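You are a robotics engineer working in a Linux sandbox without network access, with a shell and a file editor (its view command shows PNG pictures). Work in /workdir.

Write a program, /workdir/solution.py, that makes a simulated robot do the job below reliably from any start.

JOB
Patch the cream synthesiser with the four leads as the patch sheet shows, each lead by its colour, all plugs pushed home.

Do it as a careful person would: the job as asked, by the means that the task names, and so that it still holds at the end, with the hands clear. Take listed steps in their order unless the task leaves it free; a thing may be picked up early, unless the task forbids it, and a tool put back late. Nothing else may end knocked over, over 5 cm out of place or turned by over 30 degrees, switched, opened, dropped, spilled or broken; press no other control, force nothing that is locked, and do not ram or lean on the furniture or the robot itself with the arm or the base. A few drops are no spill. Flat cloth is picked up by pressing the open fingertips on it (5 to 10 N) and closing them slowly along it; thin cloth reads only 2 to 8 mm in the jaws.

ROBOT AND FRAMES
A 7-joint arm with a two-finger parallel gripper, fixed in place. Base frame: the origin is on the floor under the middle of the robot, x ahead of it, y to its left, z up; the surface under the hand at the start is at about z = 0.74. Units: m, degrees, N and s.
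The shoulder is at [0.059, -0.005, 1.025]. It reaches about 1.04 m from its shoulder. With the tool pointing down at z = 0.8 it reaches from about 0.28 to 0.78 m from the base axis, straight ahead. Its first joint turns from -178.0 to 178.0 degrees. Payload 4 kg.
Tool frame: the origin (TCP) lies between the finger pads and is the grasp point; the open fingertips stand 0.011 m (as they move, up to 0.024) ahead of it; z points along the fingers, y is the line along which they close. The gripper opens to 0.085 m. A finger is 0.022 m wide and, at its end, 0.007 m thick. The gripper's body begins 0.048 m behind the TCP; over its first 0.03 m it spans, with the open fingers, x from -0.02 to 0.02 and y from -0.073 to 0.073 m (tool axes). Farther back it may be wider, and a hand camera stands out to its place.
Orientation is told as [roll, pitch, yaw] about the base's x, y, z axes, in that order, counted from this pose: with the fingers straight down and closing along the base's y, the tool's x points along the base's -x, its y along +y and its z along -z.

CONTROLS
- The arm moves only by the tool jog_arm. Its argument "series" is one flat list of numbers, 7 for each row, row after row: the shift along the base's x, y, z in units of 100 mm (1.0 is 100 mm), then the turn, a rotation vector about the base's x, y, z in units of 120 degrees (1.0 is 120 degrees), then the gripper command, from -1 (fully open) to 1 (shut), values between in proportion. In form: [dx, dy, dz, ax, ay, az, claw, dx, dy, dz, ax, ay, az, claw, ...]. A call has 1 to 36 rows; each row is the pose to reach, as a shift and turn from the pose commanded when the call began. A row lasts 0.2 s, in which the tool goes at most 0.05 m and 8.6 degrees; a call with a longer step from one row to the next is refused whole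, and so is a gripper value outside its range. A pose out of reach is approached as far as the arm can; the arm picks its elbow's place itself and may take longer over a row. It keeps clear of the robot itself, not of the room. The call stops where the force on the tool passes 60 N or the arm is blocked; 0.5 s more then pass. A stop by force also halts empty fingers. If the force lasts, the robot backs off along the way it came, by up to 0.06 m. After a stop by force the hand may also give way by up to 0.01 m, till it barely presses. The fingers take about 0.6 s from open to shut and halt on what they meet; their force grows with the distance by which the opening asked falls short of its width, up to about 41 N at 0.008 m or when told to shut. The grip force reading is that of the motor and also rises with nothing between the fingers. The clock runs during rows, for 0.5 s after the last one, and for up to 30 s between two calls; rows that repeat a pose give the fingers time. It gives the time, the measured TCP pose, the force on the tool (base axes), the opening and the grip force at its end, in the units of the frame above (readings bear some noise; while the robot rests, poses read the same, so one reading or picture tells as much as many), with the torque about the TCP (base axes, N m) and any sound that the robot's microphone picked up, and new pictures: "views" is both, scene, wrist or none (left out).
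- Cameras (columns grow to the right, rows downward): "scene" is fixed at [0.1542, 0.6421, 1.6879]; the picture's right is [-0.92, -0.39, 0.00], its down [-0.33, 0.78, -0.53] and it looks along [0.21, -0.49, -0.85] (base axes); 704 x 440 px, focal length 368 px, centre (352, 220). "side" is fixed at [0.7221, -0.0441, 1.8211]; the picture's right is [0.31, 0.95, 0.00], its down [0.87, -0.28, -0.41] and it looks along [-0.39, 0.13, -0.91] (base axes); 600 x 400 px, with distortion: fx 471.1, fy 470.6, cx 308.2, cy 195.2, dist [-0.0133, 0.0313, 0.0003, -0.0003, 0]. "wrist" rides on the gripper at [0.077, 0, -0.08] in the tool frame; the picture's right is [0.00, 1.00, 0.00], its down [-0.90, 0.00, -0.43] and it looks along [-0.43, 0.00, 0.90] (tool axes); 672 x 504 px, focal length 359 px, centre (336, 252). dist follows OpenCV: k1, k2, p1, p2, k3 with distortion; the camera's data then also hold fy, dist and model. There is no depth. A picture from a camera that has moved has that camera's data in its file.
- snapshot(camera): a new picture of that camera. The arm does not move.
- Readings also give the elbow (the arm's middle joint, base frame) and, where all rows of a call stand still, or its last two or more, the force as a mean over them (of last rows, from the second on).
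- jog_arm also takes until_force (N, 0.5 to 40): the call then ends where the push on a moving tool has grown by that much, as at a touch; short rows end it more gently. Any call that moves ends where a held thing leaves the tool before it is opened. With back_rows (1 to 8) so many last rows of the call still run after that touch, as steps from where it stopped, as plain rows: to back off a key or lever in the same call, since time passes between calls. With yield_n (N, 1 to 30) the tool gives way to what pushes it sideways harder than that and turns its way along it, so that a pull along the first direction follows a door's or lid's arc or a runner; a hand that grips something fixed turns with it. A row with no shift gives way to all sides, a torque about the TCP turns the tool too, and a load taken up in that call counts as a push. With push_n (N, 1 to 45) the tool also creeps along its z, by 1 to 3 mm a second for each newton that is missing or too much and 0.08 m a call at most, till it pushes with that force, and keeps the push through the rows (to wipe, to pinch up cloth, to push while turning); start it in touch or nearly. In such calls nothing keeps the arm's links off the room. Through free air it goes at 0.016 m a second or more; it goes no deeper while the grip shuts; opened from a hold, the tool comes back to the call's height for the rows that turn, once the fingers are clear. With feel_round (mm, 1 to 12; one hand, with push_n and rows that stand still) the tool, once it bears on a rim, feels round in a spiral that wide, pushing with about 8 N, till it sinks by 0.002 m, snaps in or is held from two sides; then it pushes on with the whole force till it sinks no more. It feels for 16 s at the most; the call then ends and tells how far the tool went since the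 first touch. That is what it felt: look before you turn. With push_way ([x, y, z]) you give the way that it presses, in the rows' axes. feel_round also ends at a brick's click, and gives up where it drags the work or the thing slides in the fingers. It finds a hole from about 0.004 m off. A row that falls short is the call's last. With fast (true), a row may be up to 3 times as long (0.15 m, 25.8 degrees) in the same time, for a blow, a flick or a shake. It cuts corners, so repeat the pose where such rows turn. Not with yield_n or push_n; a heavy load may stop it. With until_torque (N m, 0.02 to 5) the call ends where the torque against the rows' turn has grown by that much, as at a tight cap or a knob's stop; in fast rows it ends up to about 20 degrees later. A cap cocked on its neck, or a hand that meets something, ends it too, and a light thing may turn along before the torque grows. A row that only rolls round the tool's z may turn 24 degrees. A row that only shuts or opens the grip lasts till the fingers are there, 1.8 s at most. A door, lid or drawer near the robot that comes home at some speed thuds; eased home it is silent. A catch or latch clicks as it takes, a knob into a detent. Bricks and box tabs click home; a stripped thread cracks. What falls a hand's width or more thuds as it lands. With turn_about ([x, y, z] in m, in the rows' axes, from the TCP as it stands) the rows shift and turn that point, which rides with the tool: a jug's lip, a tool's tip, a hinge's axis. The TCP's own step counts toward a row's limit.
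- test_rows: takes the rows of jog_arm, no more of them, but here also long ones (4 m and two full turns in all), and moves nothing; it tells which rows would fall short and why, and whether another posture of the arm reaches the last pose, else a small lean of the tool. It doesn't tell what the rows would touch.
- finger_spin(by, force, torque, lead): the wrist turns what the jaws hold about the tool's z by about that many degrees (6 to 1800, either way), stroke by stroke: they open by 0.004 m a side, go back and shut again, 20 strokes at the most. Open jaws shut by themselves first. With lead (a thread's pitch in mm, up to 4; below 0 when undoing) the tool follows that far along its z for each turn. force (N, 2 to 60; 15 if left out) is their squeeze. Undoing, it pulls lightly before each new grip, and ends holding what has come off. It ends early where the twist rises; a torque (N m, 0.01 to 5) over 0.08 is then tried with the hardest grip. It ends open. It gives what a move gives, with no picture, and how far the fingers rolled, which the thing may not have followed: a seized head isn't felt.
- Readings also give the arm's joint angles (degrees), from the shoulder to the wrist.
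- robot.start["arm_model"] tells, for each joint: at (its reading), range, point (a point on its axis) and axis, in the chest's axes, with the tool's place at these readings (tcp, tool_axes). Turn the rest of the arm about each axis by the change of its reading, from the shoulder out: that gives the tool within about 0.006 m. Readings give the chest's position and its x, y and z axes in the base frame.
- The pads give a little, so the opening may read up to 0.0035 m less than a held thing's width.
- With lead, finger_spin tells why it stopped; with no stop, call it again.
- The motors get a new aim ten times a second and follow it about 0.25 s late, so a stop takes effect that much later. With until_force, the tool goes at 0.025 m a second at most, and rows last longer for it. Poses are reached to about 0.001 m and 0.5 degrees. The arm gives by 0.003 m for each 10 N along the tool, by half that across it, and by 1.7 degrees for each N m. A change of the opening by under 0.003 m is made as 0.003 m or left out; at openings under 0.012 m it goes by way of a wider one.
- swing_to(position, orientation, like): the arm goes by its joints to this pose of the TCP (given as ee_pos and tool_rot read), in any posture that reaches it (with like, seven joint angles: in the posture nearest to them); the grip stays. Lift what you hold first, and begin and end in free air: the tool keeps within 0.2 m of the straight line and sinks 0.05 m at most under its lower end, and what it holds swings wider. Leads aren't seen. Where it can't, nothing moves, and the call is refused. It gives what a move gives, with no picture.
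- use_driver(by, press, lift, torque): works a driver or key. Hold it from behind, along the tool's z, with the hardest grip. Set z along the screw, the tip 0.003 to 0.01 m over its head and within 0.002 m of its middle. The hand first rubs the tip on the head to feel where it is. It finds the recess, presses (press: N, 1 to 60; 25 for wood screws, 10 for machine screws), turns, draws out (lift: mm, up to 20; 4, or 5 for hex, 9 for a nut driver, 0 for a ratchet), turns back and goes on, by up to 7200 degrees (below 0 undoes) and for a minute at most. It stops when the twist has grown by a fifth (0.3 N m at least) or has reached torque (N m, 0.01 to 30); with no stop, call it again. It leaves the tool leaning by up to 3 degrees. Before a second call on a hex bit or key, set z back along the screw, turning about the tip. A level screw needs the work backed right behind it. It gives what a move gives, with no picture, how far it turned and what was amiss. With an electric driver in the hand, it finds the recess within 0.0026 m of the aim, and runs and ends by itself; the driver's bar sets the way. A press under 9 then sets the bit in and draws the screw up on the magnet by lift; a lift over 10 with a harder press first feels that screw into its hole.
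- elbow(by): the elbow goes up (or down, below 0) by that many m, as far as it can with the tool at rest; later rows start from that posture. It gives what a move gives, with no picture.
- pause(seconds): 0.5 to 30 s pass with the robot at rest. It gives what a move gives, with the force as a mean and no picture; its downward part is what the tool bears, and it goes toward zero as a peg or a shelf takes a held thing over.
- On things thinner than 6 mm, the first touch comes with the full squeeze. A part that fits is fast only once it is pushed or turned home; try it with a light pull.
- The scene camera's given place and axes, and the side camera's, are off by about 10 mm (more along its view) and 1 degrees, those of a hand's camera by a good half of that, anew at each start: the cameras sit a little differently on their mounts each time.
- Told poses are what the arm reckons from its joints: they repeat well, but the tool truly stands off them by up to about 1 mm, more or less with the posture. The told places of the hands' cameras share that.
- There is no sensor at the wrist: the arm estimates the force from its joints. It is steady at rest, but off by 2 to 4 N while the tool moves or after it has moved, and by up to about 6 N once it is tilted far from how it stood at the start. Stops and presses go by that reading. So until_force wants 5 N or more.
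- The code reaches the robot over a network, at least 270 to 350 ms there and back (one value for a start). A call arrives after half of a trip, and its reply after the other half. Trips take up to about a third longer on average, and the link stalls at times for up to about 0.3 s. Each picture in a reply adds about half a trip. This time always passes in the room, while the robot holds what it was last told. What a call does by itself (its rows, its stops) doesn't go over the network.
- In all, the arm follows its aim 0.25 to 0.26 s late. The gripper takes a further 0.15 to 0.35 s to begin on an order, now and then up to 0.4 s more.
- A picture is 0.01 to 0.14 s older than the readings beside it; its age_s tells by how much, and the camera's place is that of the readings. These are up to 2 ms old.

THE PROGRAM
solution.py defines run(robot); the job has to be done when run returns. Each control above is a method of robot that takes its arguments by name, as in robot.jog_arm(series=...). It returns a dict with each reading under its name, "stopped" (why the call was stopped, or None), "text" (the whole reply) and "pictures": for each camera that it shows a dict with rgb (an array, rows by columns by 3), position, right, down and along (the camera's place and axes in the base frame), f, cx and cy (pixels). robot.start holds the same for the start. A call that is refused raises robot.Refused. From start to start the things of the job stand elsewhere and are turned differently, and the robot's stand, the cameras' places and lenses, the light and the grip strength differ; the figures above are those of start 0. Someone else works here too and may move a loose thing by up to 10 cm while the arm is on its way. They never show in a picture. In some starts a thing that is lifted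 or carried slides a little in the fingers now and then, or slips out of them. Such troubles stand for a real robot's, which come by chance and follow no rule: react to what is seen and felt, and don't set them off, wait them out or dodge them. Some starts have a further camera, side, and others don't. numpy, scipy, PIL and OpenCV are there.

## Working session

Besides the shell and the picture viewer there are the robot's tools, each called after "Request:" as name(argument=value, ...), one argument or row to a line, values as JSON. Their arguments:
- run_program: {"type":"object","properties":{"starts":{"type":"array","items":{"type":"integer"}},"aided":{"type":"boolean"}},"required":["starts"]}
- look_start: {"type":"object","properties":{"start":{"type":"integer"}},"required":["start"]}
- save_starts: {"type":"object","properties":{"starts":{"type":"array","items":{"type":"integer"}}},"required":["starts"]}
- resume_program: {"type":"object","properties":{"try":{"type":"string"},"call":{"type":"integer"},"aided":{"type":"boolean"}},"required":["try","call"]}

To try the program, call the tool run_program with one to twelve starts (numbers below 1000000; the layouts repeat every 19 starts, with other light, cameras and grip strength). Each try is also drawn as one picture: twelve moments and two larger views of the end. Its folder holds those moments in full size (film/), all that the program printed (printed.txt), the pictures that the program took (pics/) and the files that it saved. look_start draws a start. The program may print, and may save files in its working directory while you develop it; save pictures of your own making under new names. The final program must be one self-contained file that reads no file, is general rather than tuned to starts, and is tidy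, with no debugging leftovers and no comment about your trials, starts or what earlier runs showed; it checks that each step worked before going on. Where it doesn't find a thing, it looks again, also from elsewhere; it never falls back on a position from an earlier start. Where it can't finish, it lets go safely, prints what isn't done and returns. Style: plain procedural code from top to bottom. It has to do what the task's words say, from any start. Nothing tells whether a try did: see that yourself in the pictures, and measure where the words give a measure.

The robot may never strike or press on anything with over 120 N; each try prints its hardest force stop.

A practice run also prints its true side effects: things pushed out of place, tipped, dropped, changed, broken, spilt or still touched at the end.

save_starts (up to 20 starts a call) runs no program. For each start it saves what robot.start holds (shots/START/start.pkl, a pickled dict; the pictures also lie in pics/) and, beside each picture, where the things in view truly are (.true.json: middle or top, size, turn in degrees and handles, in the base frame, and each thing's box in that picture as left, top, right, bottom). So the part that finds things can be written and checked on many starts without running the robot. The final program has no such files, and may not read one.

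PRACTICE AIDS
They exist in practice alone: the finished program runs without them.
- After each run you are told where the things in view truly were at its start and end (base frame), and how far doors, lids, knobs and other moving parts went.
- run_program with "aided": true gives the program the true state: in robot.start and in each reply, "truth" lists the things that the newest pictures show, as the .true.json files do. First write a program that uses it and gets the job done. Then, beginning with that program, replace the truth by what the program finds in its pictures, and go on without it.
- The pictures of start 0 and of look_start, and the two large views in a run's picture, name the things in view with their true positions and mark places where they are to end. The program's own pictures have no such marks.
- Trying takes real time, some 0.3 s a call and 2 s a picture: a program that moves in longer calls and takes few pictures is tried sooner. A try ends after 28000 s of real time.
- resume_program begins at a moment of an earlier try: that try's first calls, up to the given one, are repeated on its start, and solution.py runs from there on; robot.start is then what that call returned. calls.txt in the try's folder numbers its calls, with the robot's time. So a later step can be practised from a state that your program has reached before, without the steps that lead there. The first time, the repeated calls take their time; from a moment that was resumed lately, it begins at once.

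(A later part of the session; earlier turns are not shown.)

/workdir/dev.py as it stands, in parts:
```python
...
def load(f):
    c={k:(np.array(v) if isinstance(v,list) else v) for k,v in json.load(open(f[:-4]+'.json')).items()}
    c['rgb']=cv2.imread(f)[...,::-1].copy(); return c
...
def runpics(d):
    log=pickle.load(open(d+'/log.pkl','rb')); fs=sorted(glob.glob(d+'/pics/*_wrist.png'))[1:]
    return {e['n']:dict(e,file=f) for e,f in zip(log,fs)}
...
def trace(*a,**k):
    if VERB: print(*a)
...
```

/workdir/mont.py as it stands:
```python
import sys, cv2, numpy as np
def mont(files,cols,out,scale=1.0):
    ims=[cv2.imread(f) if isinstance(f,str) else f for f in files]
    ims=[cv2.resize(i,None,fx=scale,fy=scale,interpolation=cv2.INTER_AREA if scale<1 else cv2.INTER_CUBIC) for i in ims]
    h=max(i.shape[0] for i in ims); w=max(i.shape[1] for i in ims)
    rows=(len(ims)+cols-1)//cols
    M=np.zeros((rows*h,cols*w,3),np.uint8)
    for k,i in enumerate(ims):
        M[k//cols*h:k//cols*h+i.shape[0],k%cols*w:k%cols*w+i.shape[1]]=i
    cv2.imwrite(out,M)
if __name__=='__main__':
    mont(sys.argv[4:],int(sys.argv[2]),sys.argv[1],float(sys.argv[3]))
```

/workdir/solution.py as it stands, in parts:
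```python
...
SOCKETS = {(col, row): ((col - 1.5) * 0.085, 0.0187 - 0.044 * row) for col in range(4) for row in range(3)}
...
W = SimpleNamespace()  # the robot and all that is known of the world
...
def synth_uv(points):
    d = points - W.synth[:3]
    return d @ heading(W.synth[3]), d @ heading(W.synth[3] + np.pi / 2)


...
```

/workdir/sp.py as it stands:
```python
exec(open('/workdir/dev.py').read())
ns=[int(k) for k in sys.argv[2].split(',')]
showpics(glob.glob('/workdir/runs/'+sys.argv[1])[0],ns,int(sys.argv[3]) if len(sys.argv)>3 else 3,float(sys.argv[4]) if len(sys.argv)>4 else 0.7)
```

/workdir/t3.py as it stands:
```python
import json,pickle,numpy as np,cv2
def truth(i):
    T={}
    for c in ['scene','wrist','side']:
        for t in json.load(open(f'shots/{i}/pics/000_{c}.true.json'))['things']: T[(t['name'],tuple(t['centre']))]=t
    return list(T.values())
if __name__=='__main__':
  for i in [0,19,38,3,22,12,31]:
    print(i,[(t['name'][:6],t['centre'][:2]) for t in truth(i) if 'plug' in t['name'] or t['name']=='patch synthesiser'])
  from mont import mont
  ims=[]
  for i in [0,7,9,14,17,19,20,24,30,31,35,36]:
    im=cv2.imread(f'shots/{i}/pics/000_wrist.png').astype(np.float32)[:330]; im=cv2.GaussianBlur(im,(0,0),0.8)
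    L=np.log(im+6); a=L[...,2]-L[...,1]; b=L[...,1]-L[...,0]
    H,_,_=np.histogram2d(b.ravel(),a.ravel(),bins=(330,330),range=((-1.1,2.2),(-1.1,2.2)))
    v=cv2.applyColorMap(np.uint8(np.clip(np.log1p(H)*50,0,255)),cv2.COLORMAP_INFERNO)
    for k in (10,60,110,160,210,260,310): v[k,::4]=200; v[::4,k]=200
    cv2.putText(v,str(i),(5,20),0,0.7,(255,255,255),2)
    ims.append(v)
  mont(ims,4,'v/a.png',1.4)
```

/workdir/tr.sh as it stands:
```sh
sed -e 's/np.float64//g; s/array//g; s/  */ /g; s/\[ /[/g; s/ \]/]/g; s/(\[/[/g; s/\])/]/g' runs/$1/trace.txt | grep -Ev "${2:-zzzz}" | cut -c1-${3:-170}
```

View /workdir/runs/011_start1/film.png

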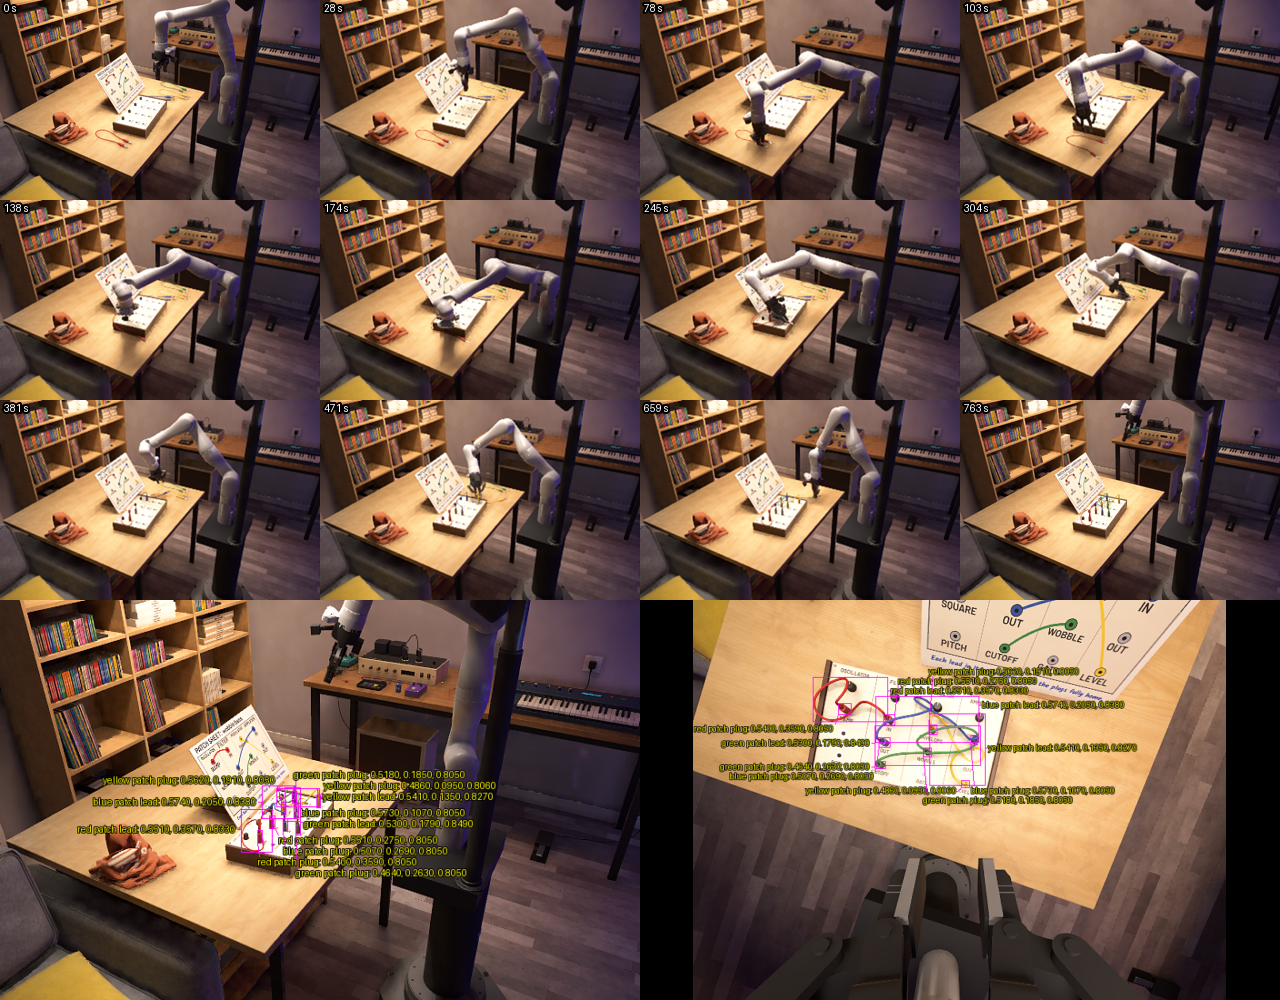

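View /workdir/v/a.png

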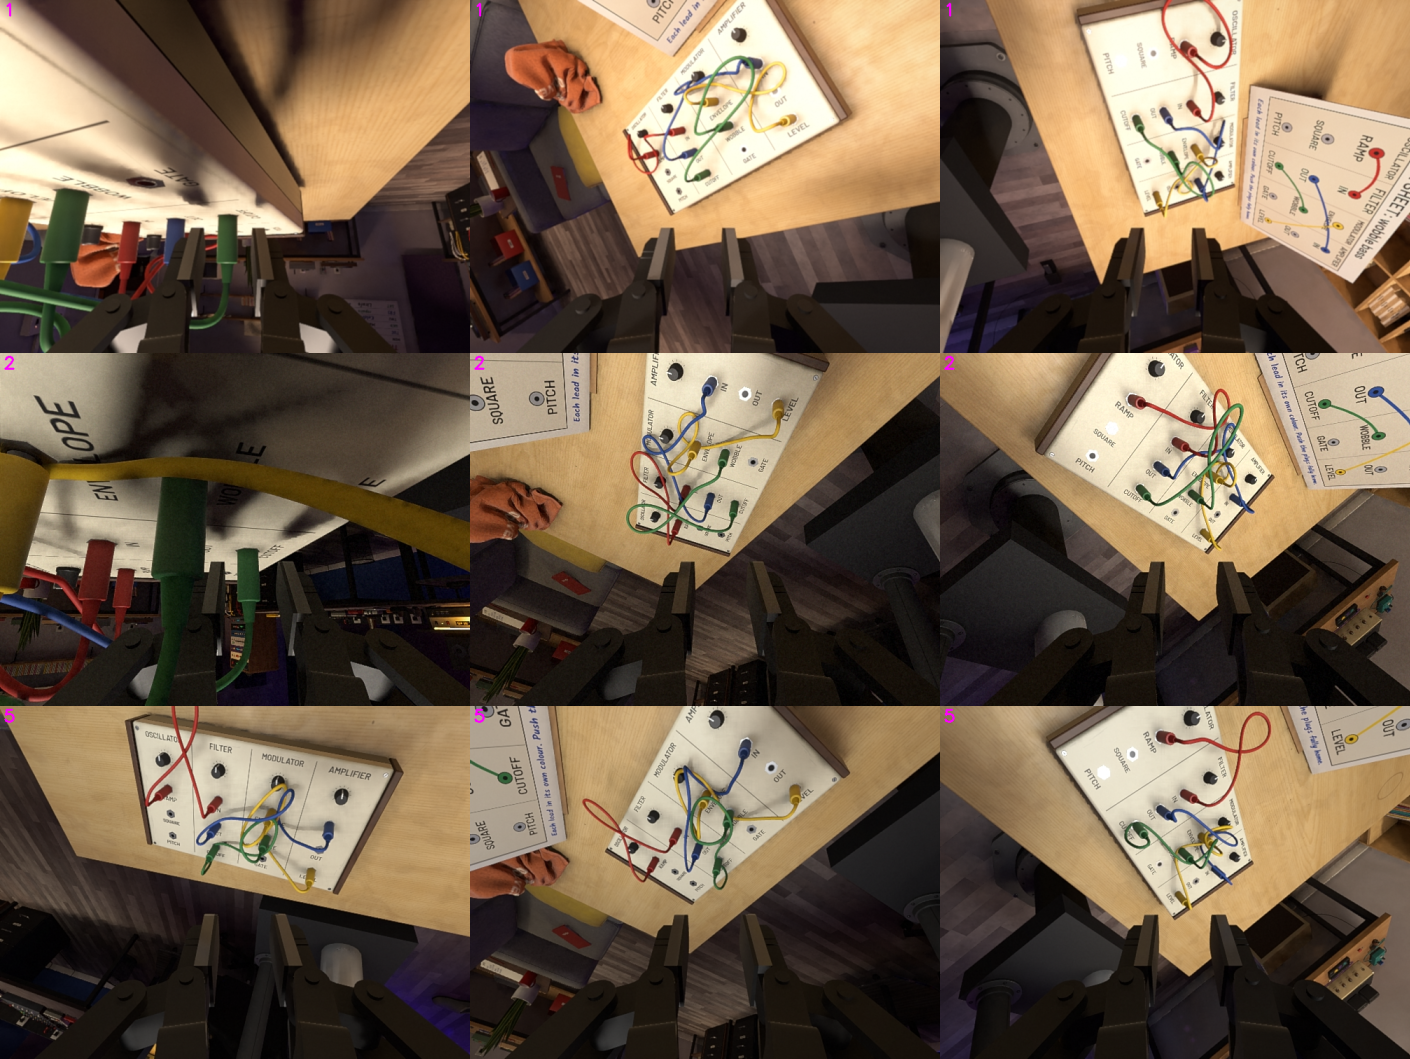

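```bash
cd /workdir; for s in 0 2 5; do echo == $s; sh tr.sh 011_start$s 'hold|holes|offset|again|aim|entered|gripped|lifted|carried|standing|survey|TEXT None|known' 110 | head -34; done
```

```text
== 0
27 62 plan 1.9678 (55, False, -10, 0.046) 0.024 (3, 0) [-16. 59. 13. 81. 8. 92. -148.]
43 98 pushed True [-0.0004 0.0024 -0.0357] [-5.7 -1.3 33.1]
51 109 plan 5.1804 (-15, False, -10, 0.046) 0.024 None [-43. 22. 11. 137. -44. 33. -74.]
58 125 BLOCKED [0. -0.0012 0.0018] [2.2 -2.5 12.]
63 132 plan 5.2958 (-15, False, -10, 0.046) 0.024 None [-44. 22. 10. 137. -45. 33. -73.]
84 169 plan 1.0669 (55, False, -10, 0.046) 0.024 (1, 1) [-13. 46. 10. 108. 36. 62. -137.]
101 207 pushed True [-0.0001 0.0005 -0.0389] [-4.4 -4.5 34.5]
109 218 plan 1.4357 (55, False, 0, 0.046) 0.024 (3, 2) [-12. 59. 22. 80. 8. 88. -150.]
125 259 pushed True [-0.001 0.0017 -0.0379] [-2.1 -0.8 33.6]
133 270 plan 1.4275 (50, False, -10, 0.046) 0.024 (2, 0) [-3. 41. 10. 111. 34. 57. -132.]
152 311 TEXT stopped in row 20: the force on the tool changed by as much as was asked; the commanded pose now 
stopped in row 20: the force on the tool changed by as much as was asked;
152 311 pushed True [-0.0005 0.0007 -0.0322] [-2.4 -1.7 -0.4]
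160 322 plan 3.405 (0, True, 0, 0.046) 0.024 None [52. 41. -6. 91. 6. 48. -37.]
178 358 plan 1.4078 (55, False, 0, 0.046) 0.024 (0, 0) [24. 70. -10. 52. -31. 95. 135.]
195 401 pushed True [0. -0.0006 -0.0357] [-7.6 0.3 33.7]
207 418 plan 2.4672 (0, False, 0, 0.046) 0.024 None [44. 42. 1. 88. -0. 50. 83.]
225 449 plan 1.6531 (46, False, 0, 0.046) 0.024 (1, 0) [13. 53. -14. 88. -38. 60. 131.]
242 484 TEXT stopped in row 20: the force on the tool changed by as much as was asked; the commanded pose now 
stopped in row 20: the force on the tool changed by as much as was asked;
242 484 pushed True [-0.0004 0.0001 -0.036] [-0.4 -1.5 2.2]
250 496 plan 1.4276 (55, False, 0, 0.046) 0.024 (2, 1) [-21. 62. 15. 72. 17. 91. -148.]
266 534 pushed False [-0.0004 0.001 -0.037] [-2.5 -0.3 32.9]
276 548 plan 1.2325 (55, False, 0, 0.046) 0.024 (1, 2) [-23. 57. 9. 73. 29. 79. -138.]
283 563 BLOCKED [0.0022 -0.0007 0.0265] [0. -0.3 1.6]
288 569 plan 1.1488 (55, False, 0, 0.046) 0.024 (1, 2) [-23. 58. 9. 73. 29. 81. -138.]
295 581 BLOCKED [0.0009 -0.0012 0.0273] [-0.2 -2.4 1.4]
300 588 plan 1.1466 (55, False, 0, 0.046) 0.024 (1, 2) [-23. 58. 9. 73. 29. 80. -138.]
307 599 BLOCKED [0.0016 -0.0021 0.027] [0.6 -1.1 1.7]
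312 606 plan 1.1483 (55, False, 0, 0.046) 0.024 (1, 2) [-23. 58. 9. 73. 29. 80. -138.]
319 617 BLOCKED [0.0017 -0.0014 0.027] [-2.3 -1. 2.6]
324 624 plan 1.1498 (55, False, 0, 0.046) 0.024 (1, 2) [-23. 58. 9. 72. 29. 81. -138.]
331 637 BLOCKED [0.0005 -0.0015 0.0268] [-1.4 -2.4 1.3]
336 643 plan 1.1499 (55, False, 0, 0.046) 0.024 (1, 2) [-23. 58. 9. 72. 29. 81. -138.]
== 2
27 63 plan 1.4624 (55, False, 0, 0.046) 0.024 (3, 0) [-2. 66. 26. 67. -3. 101. -153.]
45 105 pushed True [0.0001 0.0027 -0.0376] [-3.7 0. 30.1]
53 117 plan 3.1745 (0, True, 0, 0.046) 0.024 None [-26. 26. -12. 125. 9. 30. 44.]
71 154 plan 2.6289 (46, False, -10, 0.046) 0.024 (1, 1) [5. 57. 7. 76. 22. 85. -135.]
89 200 pushed True [-0.0015 0.0014 -0.0383] [-2.3 -3.6 26.5]
97 212 plan 1.6358 (55, False, 0, 0.046) 0.024 (3, 2) [-12. 67. 22. 64. 4. 101. -151.]
113 254 pushed True [-0.0004 0.0028 -0.0381] [-4.6 0.4 27.8]
121 264 plan 2.6802 (0, False, 0, 0.046) 0.024 None [-28. 25. 3. 124. -7. 31. -87.]
139 298 plan 1.1816 (55, False, 0, 0.046) 0.024 (2, 0) [20. 51. 24. 111. 35. 55. -146.]
158 340 pushed False [-0.0006 0.0017 -0.0386] [-5.4 -0.9 31.5]
167 354 plan 1.1604 (55, False, 0, 0.046) 0.024 (0, 0) [33. 70. -9. 51. -35. 92. 132.]
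184 393 pushed True [0.0008 -0.0009 -0.0368] [-4.9 -3.1 27.5]
196 412 plan 1.5952 (46, False, 10, 0.046) 0.024 (1, 0) [27. 61. -8. 60. -27. 81. 113.]
213 448 pushed True [0.0014 -0.0004 -0.0341] [-5.3 1.6 36.]
222 463 plan 1.6737 (55, False, 0, 0.046) 0.024 (2, 1) [-15. 69. 18. 56. 11. 103. -148.]
239 505 pushed True [-0.0004 0.0029 -0.0365] [-4.3 -0.3 35.4]
251 522 plan 1.5809 (46, False, -10, 0.046) 0.024 (1, 2) [10. 46. 9. 93. 27. 66. -124.]
267 557 pushed True [-0.0017 0.0023 -0.0382] [-0.8 -2.8 33.7]
== 5
27 61 plan 2.3897 (46, False, 0, 0.046) 0.024 (3, 0) [11. 63. 37. 70. -24. 102. -161.]
43 100 pushed True [-0.0014 0.0005 -0.0388] [-4.2 0.5 29.4]
51 111 plan 2.3961 (46, False, -10, 0.046) 0.024 (1, 1) [12. 54. 6. 84. 18. 84. -142.]
67 150 pushed True [-0.0012 0.001 -0.0355] [-2.3 -3.4 30.7]
76 163 plan 0.8789 (55, False, -10, 0.046) 0.024 (3, 2) [14. 34. 7. 103. 8. 60. -129.]
98 205 TEXT stopped in row 19: the force on the tool passed its limit at 60 N (the readings are from after the
stops so far: 1, the hardest at 60 N
stopped in row 19: the force on the 
98 205 pushed True [-0.0011 0.0006 -0.0401] [-0.2 1.5 1.9]
106 215 plan 2.339 (46, False, -25, 0.046) 0.024 (2, 0) [18. 57. 5. 69. 20. 87. -107.]
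stops so far: 1, the hardest at 60 N
122 253 pushed True [-0.0017 0.0008 -0.0332] [-3.5 -3.8 39.6]
130 265 plan 3.2851 (0, True, 0, 0.046) 0.024 None [64. 54. -3. 61. 3. 64. -47.]
148 298 plan 1.7889 (50, False, 0, 0.046) 0.024 (0, 0) [41. 77. -13. 33. -26. 103. 128.]
stops so far: 1, the hardest at 60 N
165 340 pushed True [0.0014 -0.0018 -0.036] [-2.9 -4.9 26.7]
180 364 plan 2.9194 (0, False, 0, 0.046) 0.024 None [59. 52. 2. 67. 8. 61. 87.]
198 398 plan 1.4201 (50, False, 0, 0.046) 0.024 (1, 0) [31. 66. -12. 60. -42. 69. 117.]
stops so far: 1, the hardest at 60 N
215 433 pushed True [0.0012 -0.0015 -0.0357] [-4.6 -3.6 31.7]
224 447 plan 1.259 (55, False, 0, 0.046) 0.024 (2, 1) [2. 59. 18. 83. 17. 84. -148.]
241 485 pushed False [-0.0005 0.0014 -0.0393] [0.4 -0.2 1.9]
249 496 plan 2.8359 (46, False, -10, 0.046) 0.024 (1, 2) [17. 47. 7. 100. 19. 73. -144.]
268 540 pushed False [0.0013 -0.0012 -0.0357] [-2.7 -2.4 29.6]
```

```bash
cd /workdir; cat > az.py <<'E'
exec(open('/workdir/dev.py').read())
import re
for d in sorted(glob.glob('runs/'+sys.argv[1])):
    P=runpics(d); out=[]
    for l in open(d+'/trace.txt'):
        if ' pushed ' in l:
            n=int(l.split()[0]); e=P[max(k for k in P if k<=n)]; vars(W).update(e['W'])
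            h=-e['tool'][:,2]; az=np.degrees(np.arctan2(h[1],h[0])-W.synth[3]); az=(az+180)%360-180
            u,v=synth_uv(e['tcp']); s=min(SOCKETS,key=lambda s:np.hypot(SOCKETS[s][0]-u,SOCKETS[s][1]-v))
            out.append(f"{n}:{W.hold.colour[0]}{s} az{az:.0f} q7={np.degrees(e['q'][6]):.0f}")
    print(d,np.round(W.synth,2),'; '.join(out))
E
python3 az.py '011_*'; tail -45 runs/013_start1/solution.py; python3 -c "
import pickle;s=pickle.load(open('shots/0/start.pkl','rb'));print(s['arm_model']['range'])"
```

```text
runs/011_start0 [ 0.41  0.06  0.8  -1.69] 43:b(3, 0) az21 q7=-31; 101:b(1, 1) az36 q7=-38; 125:y(3, 2) az21 q7=-26; 152:y(2, 0) az67 q7=-19; 195:r(0, 0) az-158 q7=42; 242:r(1, 0) az-173 q7=33; 266:g(2, 1) az6 q7=-36
runs/011_start1 [ 0.54  0.23  0.8  -1.44] 78:r(0, 0) az-156 q7=57; 126:r(1, 0) az-112 q7=50; 151:b(3, 0) az22 q7=-46; 205:b(1, 1) az-8 q7=-67; 229:y(3, 2) az37 q7=-35; 259:y(2, 0) az7 q7=-54; 304:g(2, 1) az22 q7=-47; 365:g(1, 2) az-22 q7=-34
runs/011_start2 [ 0.45  0.15  0.8  -1.31] 45:b(3, 0) az0 q7=-42; 89:b(1, 1) az29 q7=-34; 113:y(3, 2) az-0 q7=-36; 158:y(2, 0) az-1 q7=-48; 184:r(0, 0) az-165 q7=46; 213:r(1, 0) az180 q7=39; 239:g(2, 1) az2 q7=-43; 267:g(1, 2) az14 q7=-33
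runs/011_start5 [ 0.43  0.24  0.8  -1.67] 43:b(3, 0) az50 q7=-31; 67:b(1, 1) az65 q7=-38; 98:y(3, 2) az36 q7=-34; 122:y(2, 0) az65 q7=-33; 165:r(0, 0) az-144 q7=51; 215:r(1, 0) az-159 q7=43; 241:g(2, 1) az20 q7=-43; 268:g(1, 2) az-161 q7=32
import numpy as np
def run(robot):
    p0=np.array(robot.start['ee_pos'])
    def rep(t,r): print(t,round(r['time_s'],1),((r['ee_pos']-p0)*1000).round(1),np.round(r['force'],1),np.round(r['tool_rot'],1),(r['stopped'] or '')[:70])
    def go(d,hold=2,**k): return robot.jog_arm(series=[d[0]*10,d[1]*10,d[2]*10,0,0,0,1]*hold,**k)
    r=go([0,0,0]); rep('start',r)
    for off in ([0,0],[0.003,0],[0,-0.003],[-0.002,0.003]):
        r=go(p0+[0,0,0.006]-r['ee_pos']); r=go(p0+[*off,0.004]-r['ee_pos'])
        r=go([0,0,-0.008],1,until_force=8); rep('touch',r)
        r=go([0,0,0],3,push_n=9,feel_round=5,push_way=[0,0,-1]); rep('felt',r)
        r=go([0,0,p0[2]+0.006-r['ee_pos'][2]],3)
[[-175.0, 175.0], [-126.0, 126.0], [-175.0, 175.0], [2.0, 145.0], [-175.0, 175.0], [-117.0, 117.0], [-175.0, 175.0]]
```

```bash
cd /workdir; python3 sp.py 011_start0 159,160,249,262,269,275 3 0.7; sed -n '262,280p' runs/011_start0/calls.txt | cut -c1-150
```

```text
262 524.2 s jog_arm
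263 524.5 s snapshot
264 526.2 s jog_arm
265 529.4 s jog_arm
266 534.2 s jog_arm
267 536.7 s jog_arm
268 538.3 s jog_arm
269 538.6 s snapshot
270 540.1 s jog_arm
271 542.5 s swing_to
272 543.6 s swing_to
273 545.7 s swing_to
274 546.0 s snapshot
275 548.3 s swing_to
276 548.7 s snapshot
277 552.4 s jog_arm
278 557.5 s swing_to
279 557.8 s snapshot
280 559.5 s jog_arm
```

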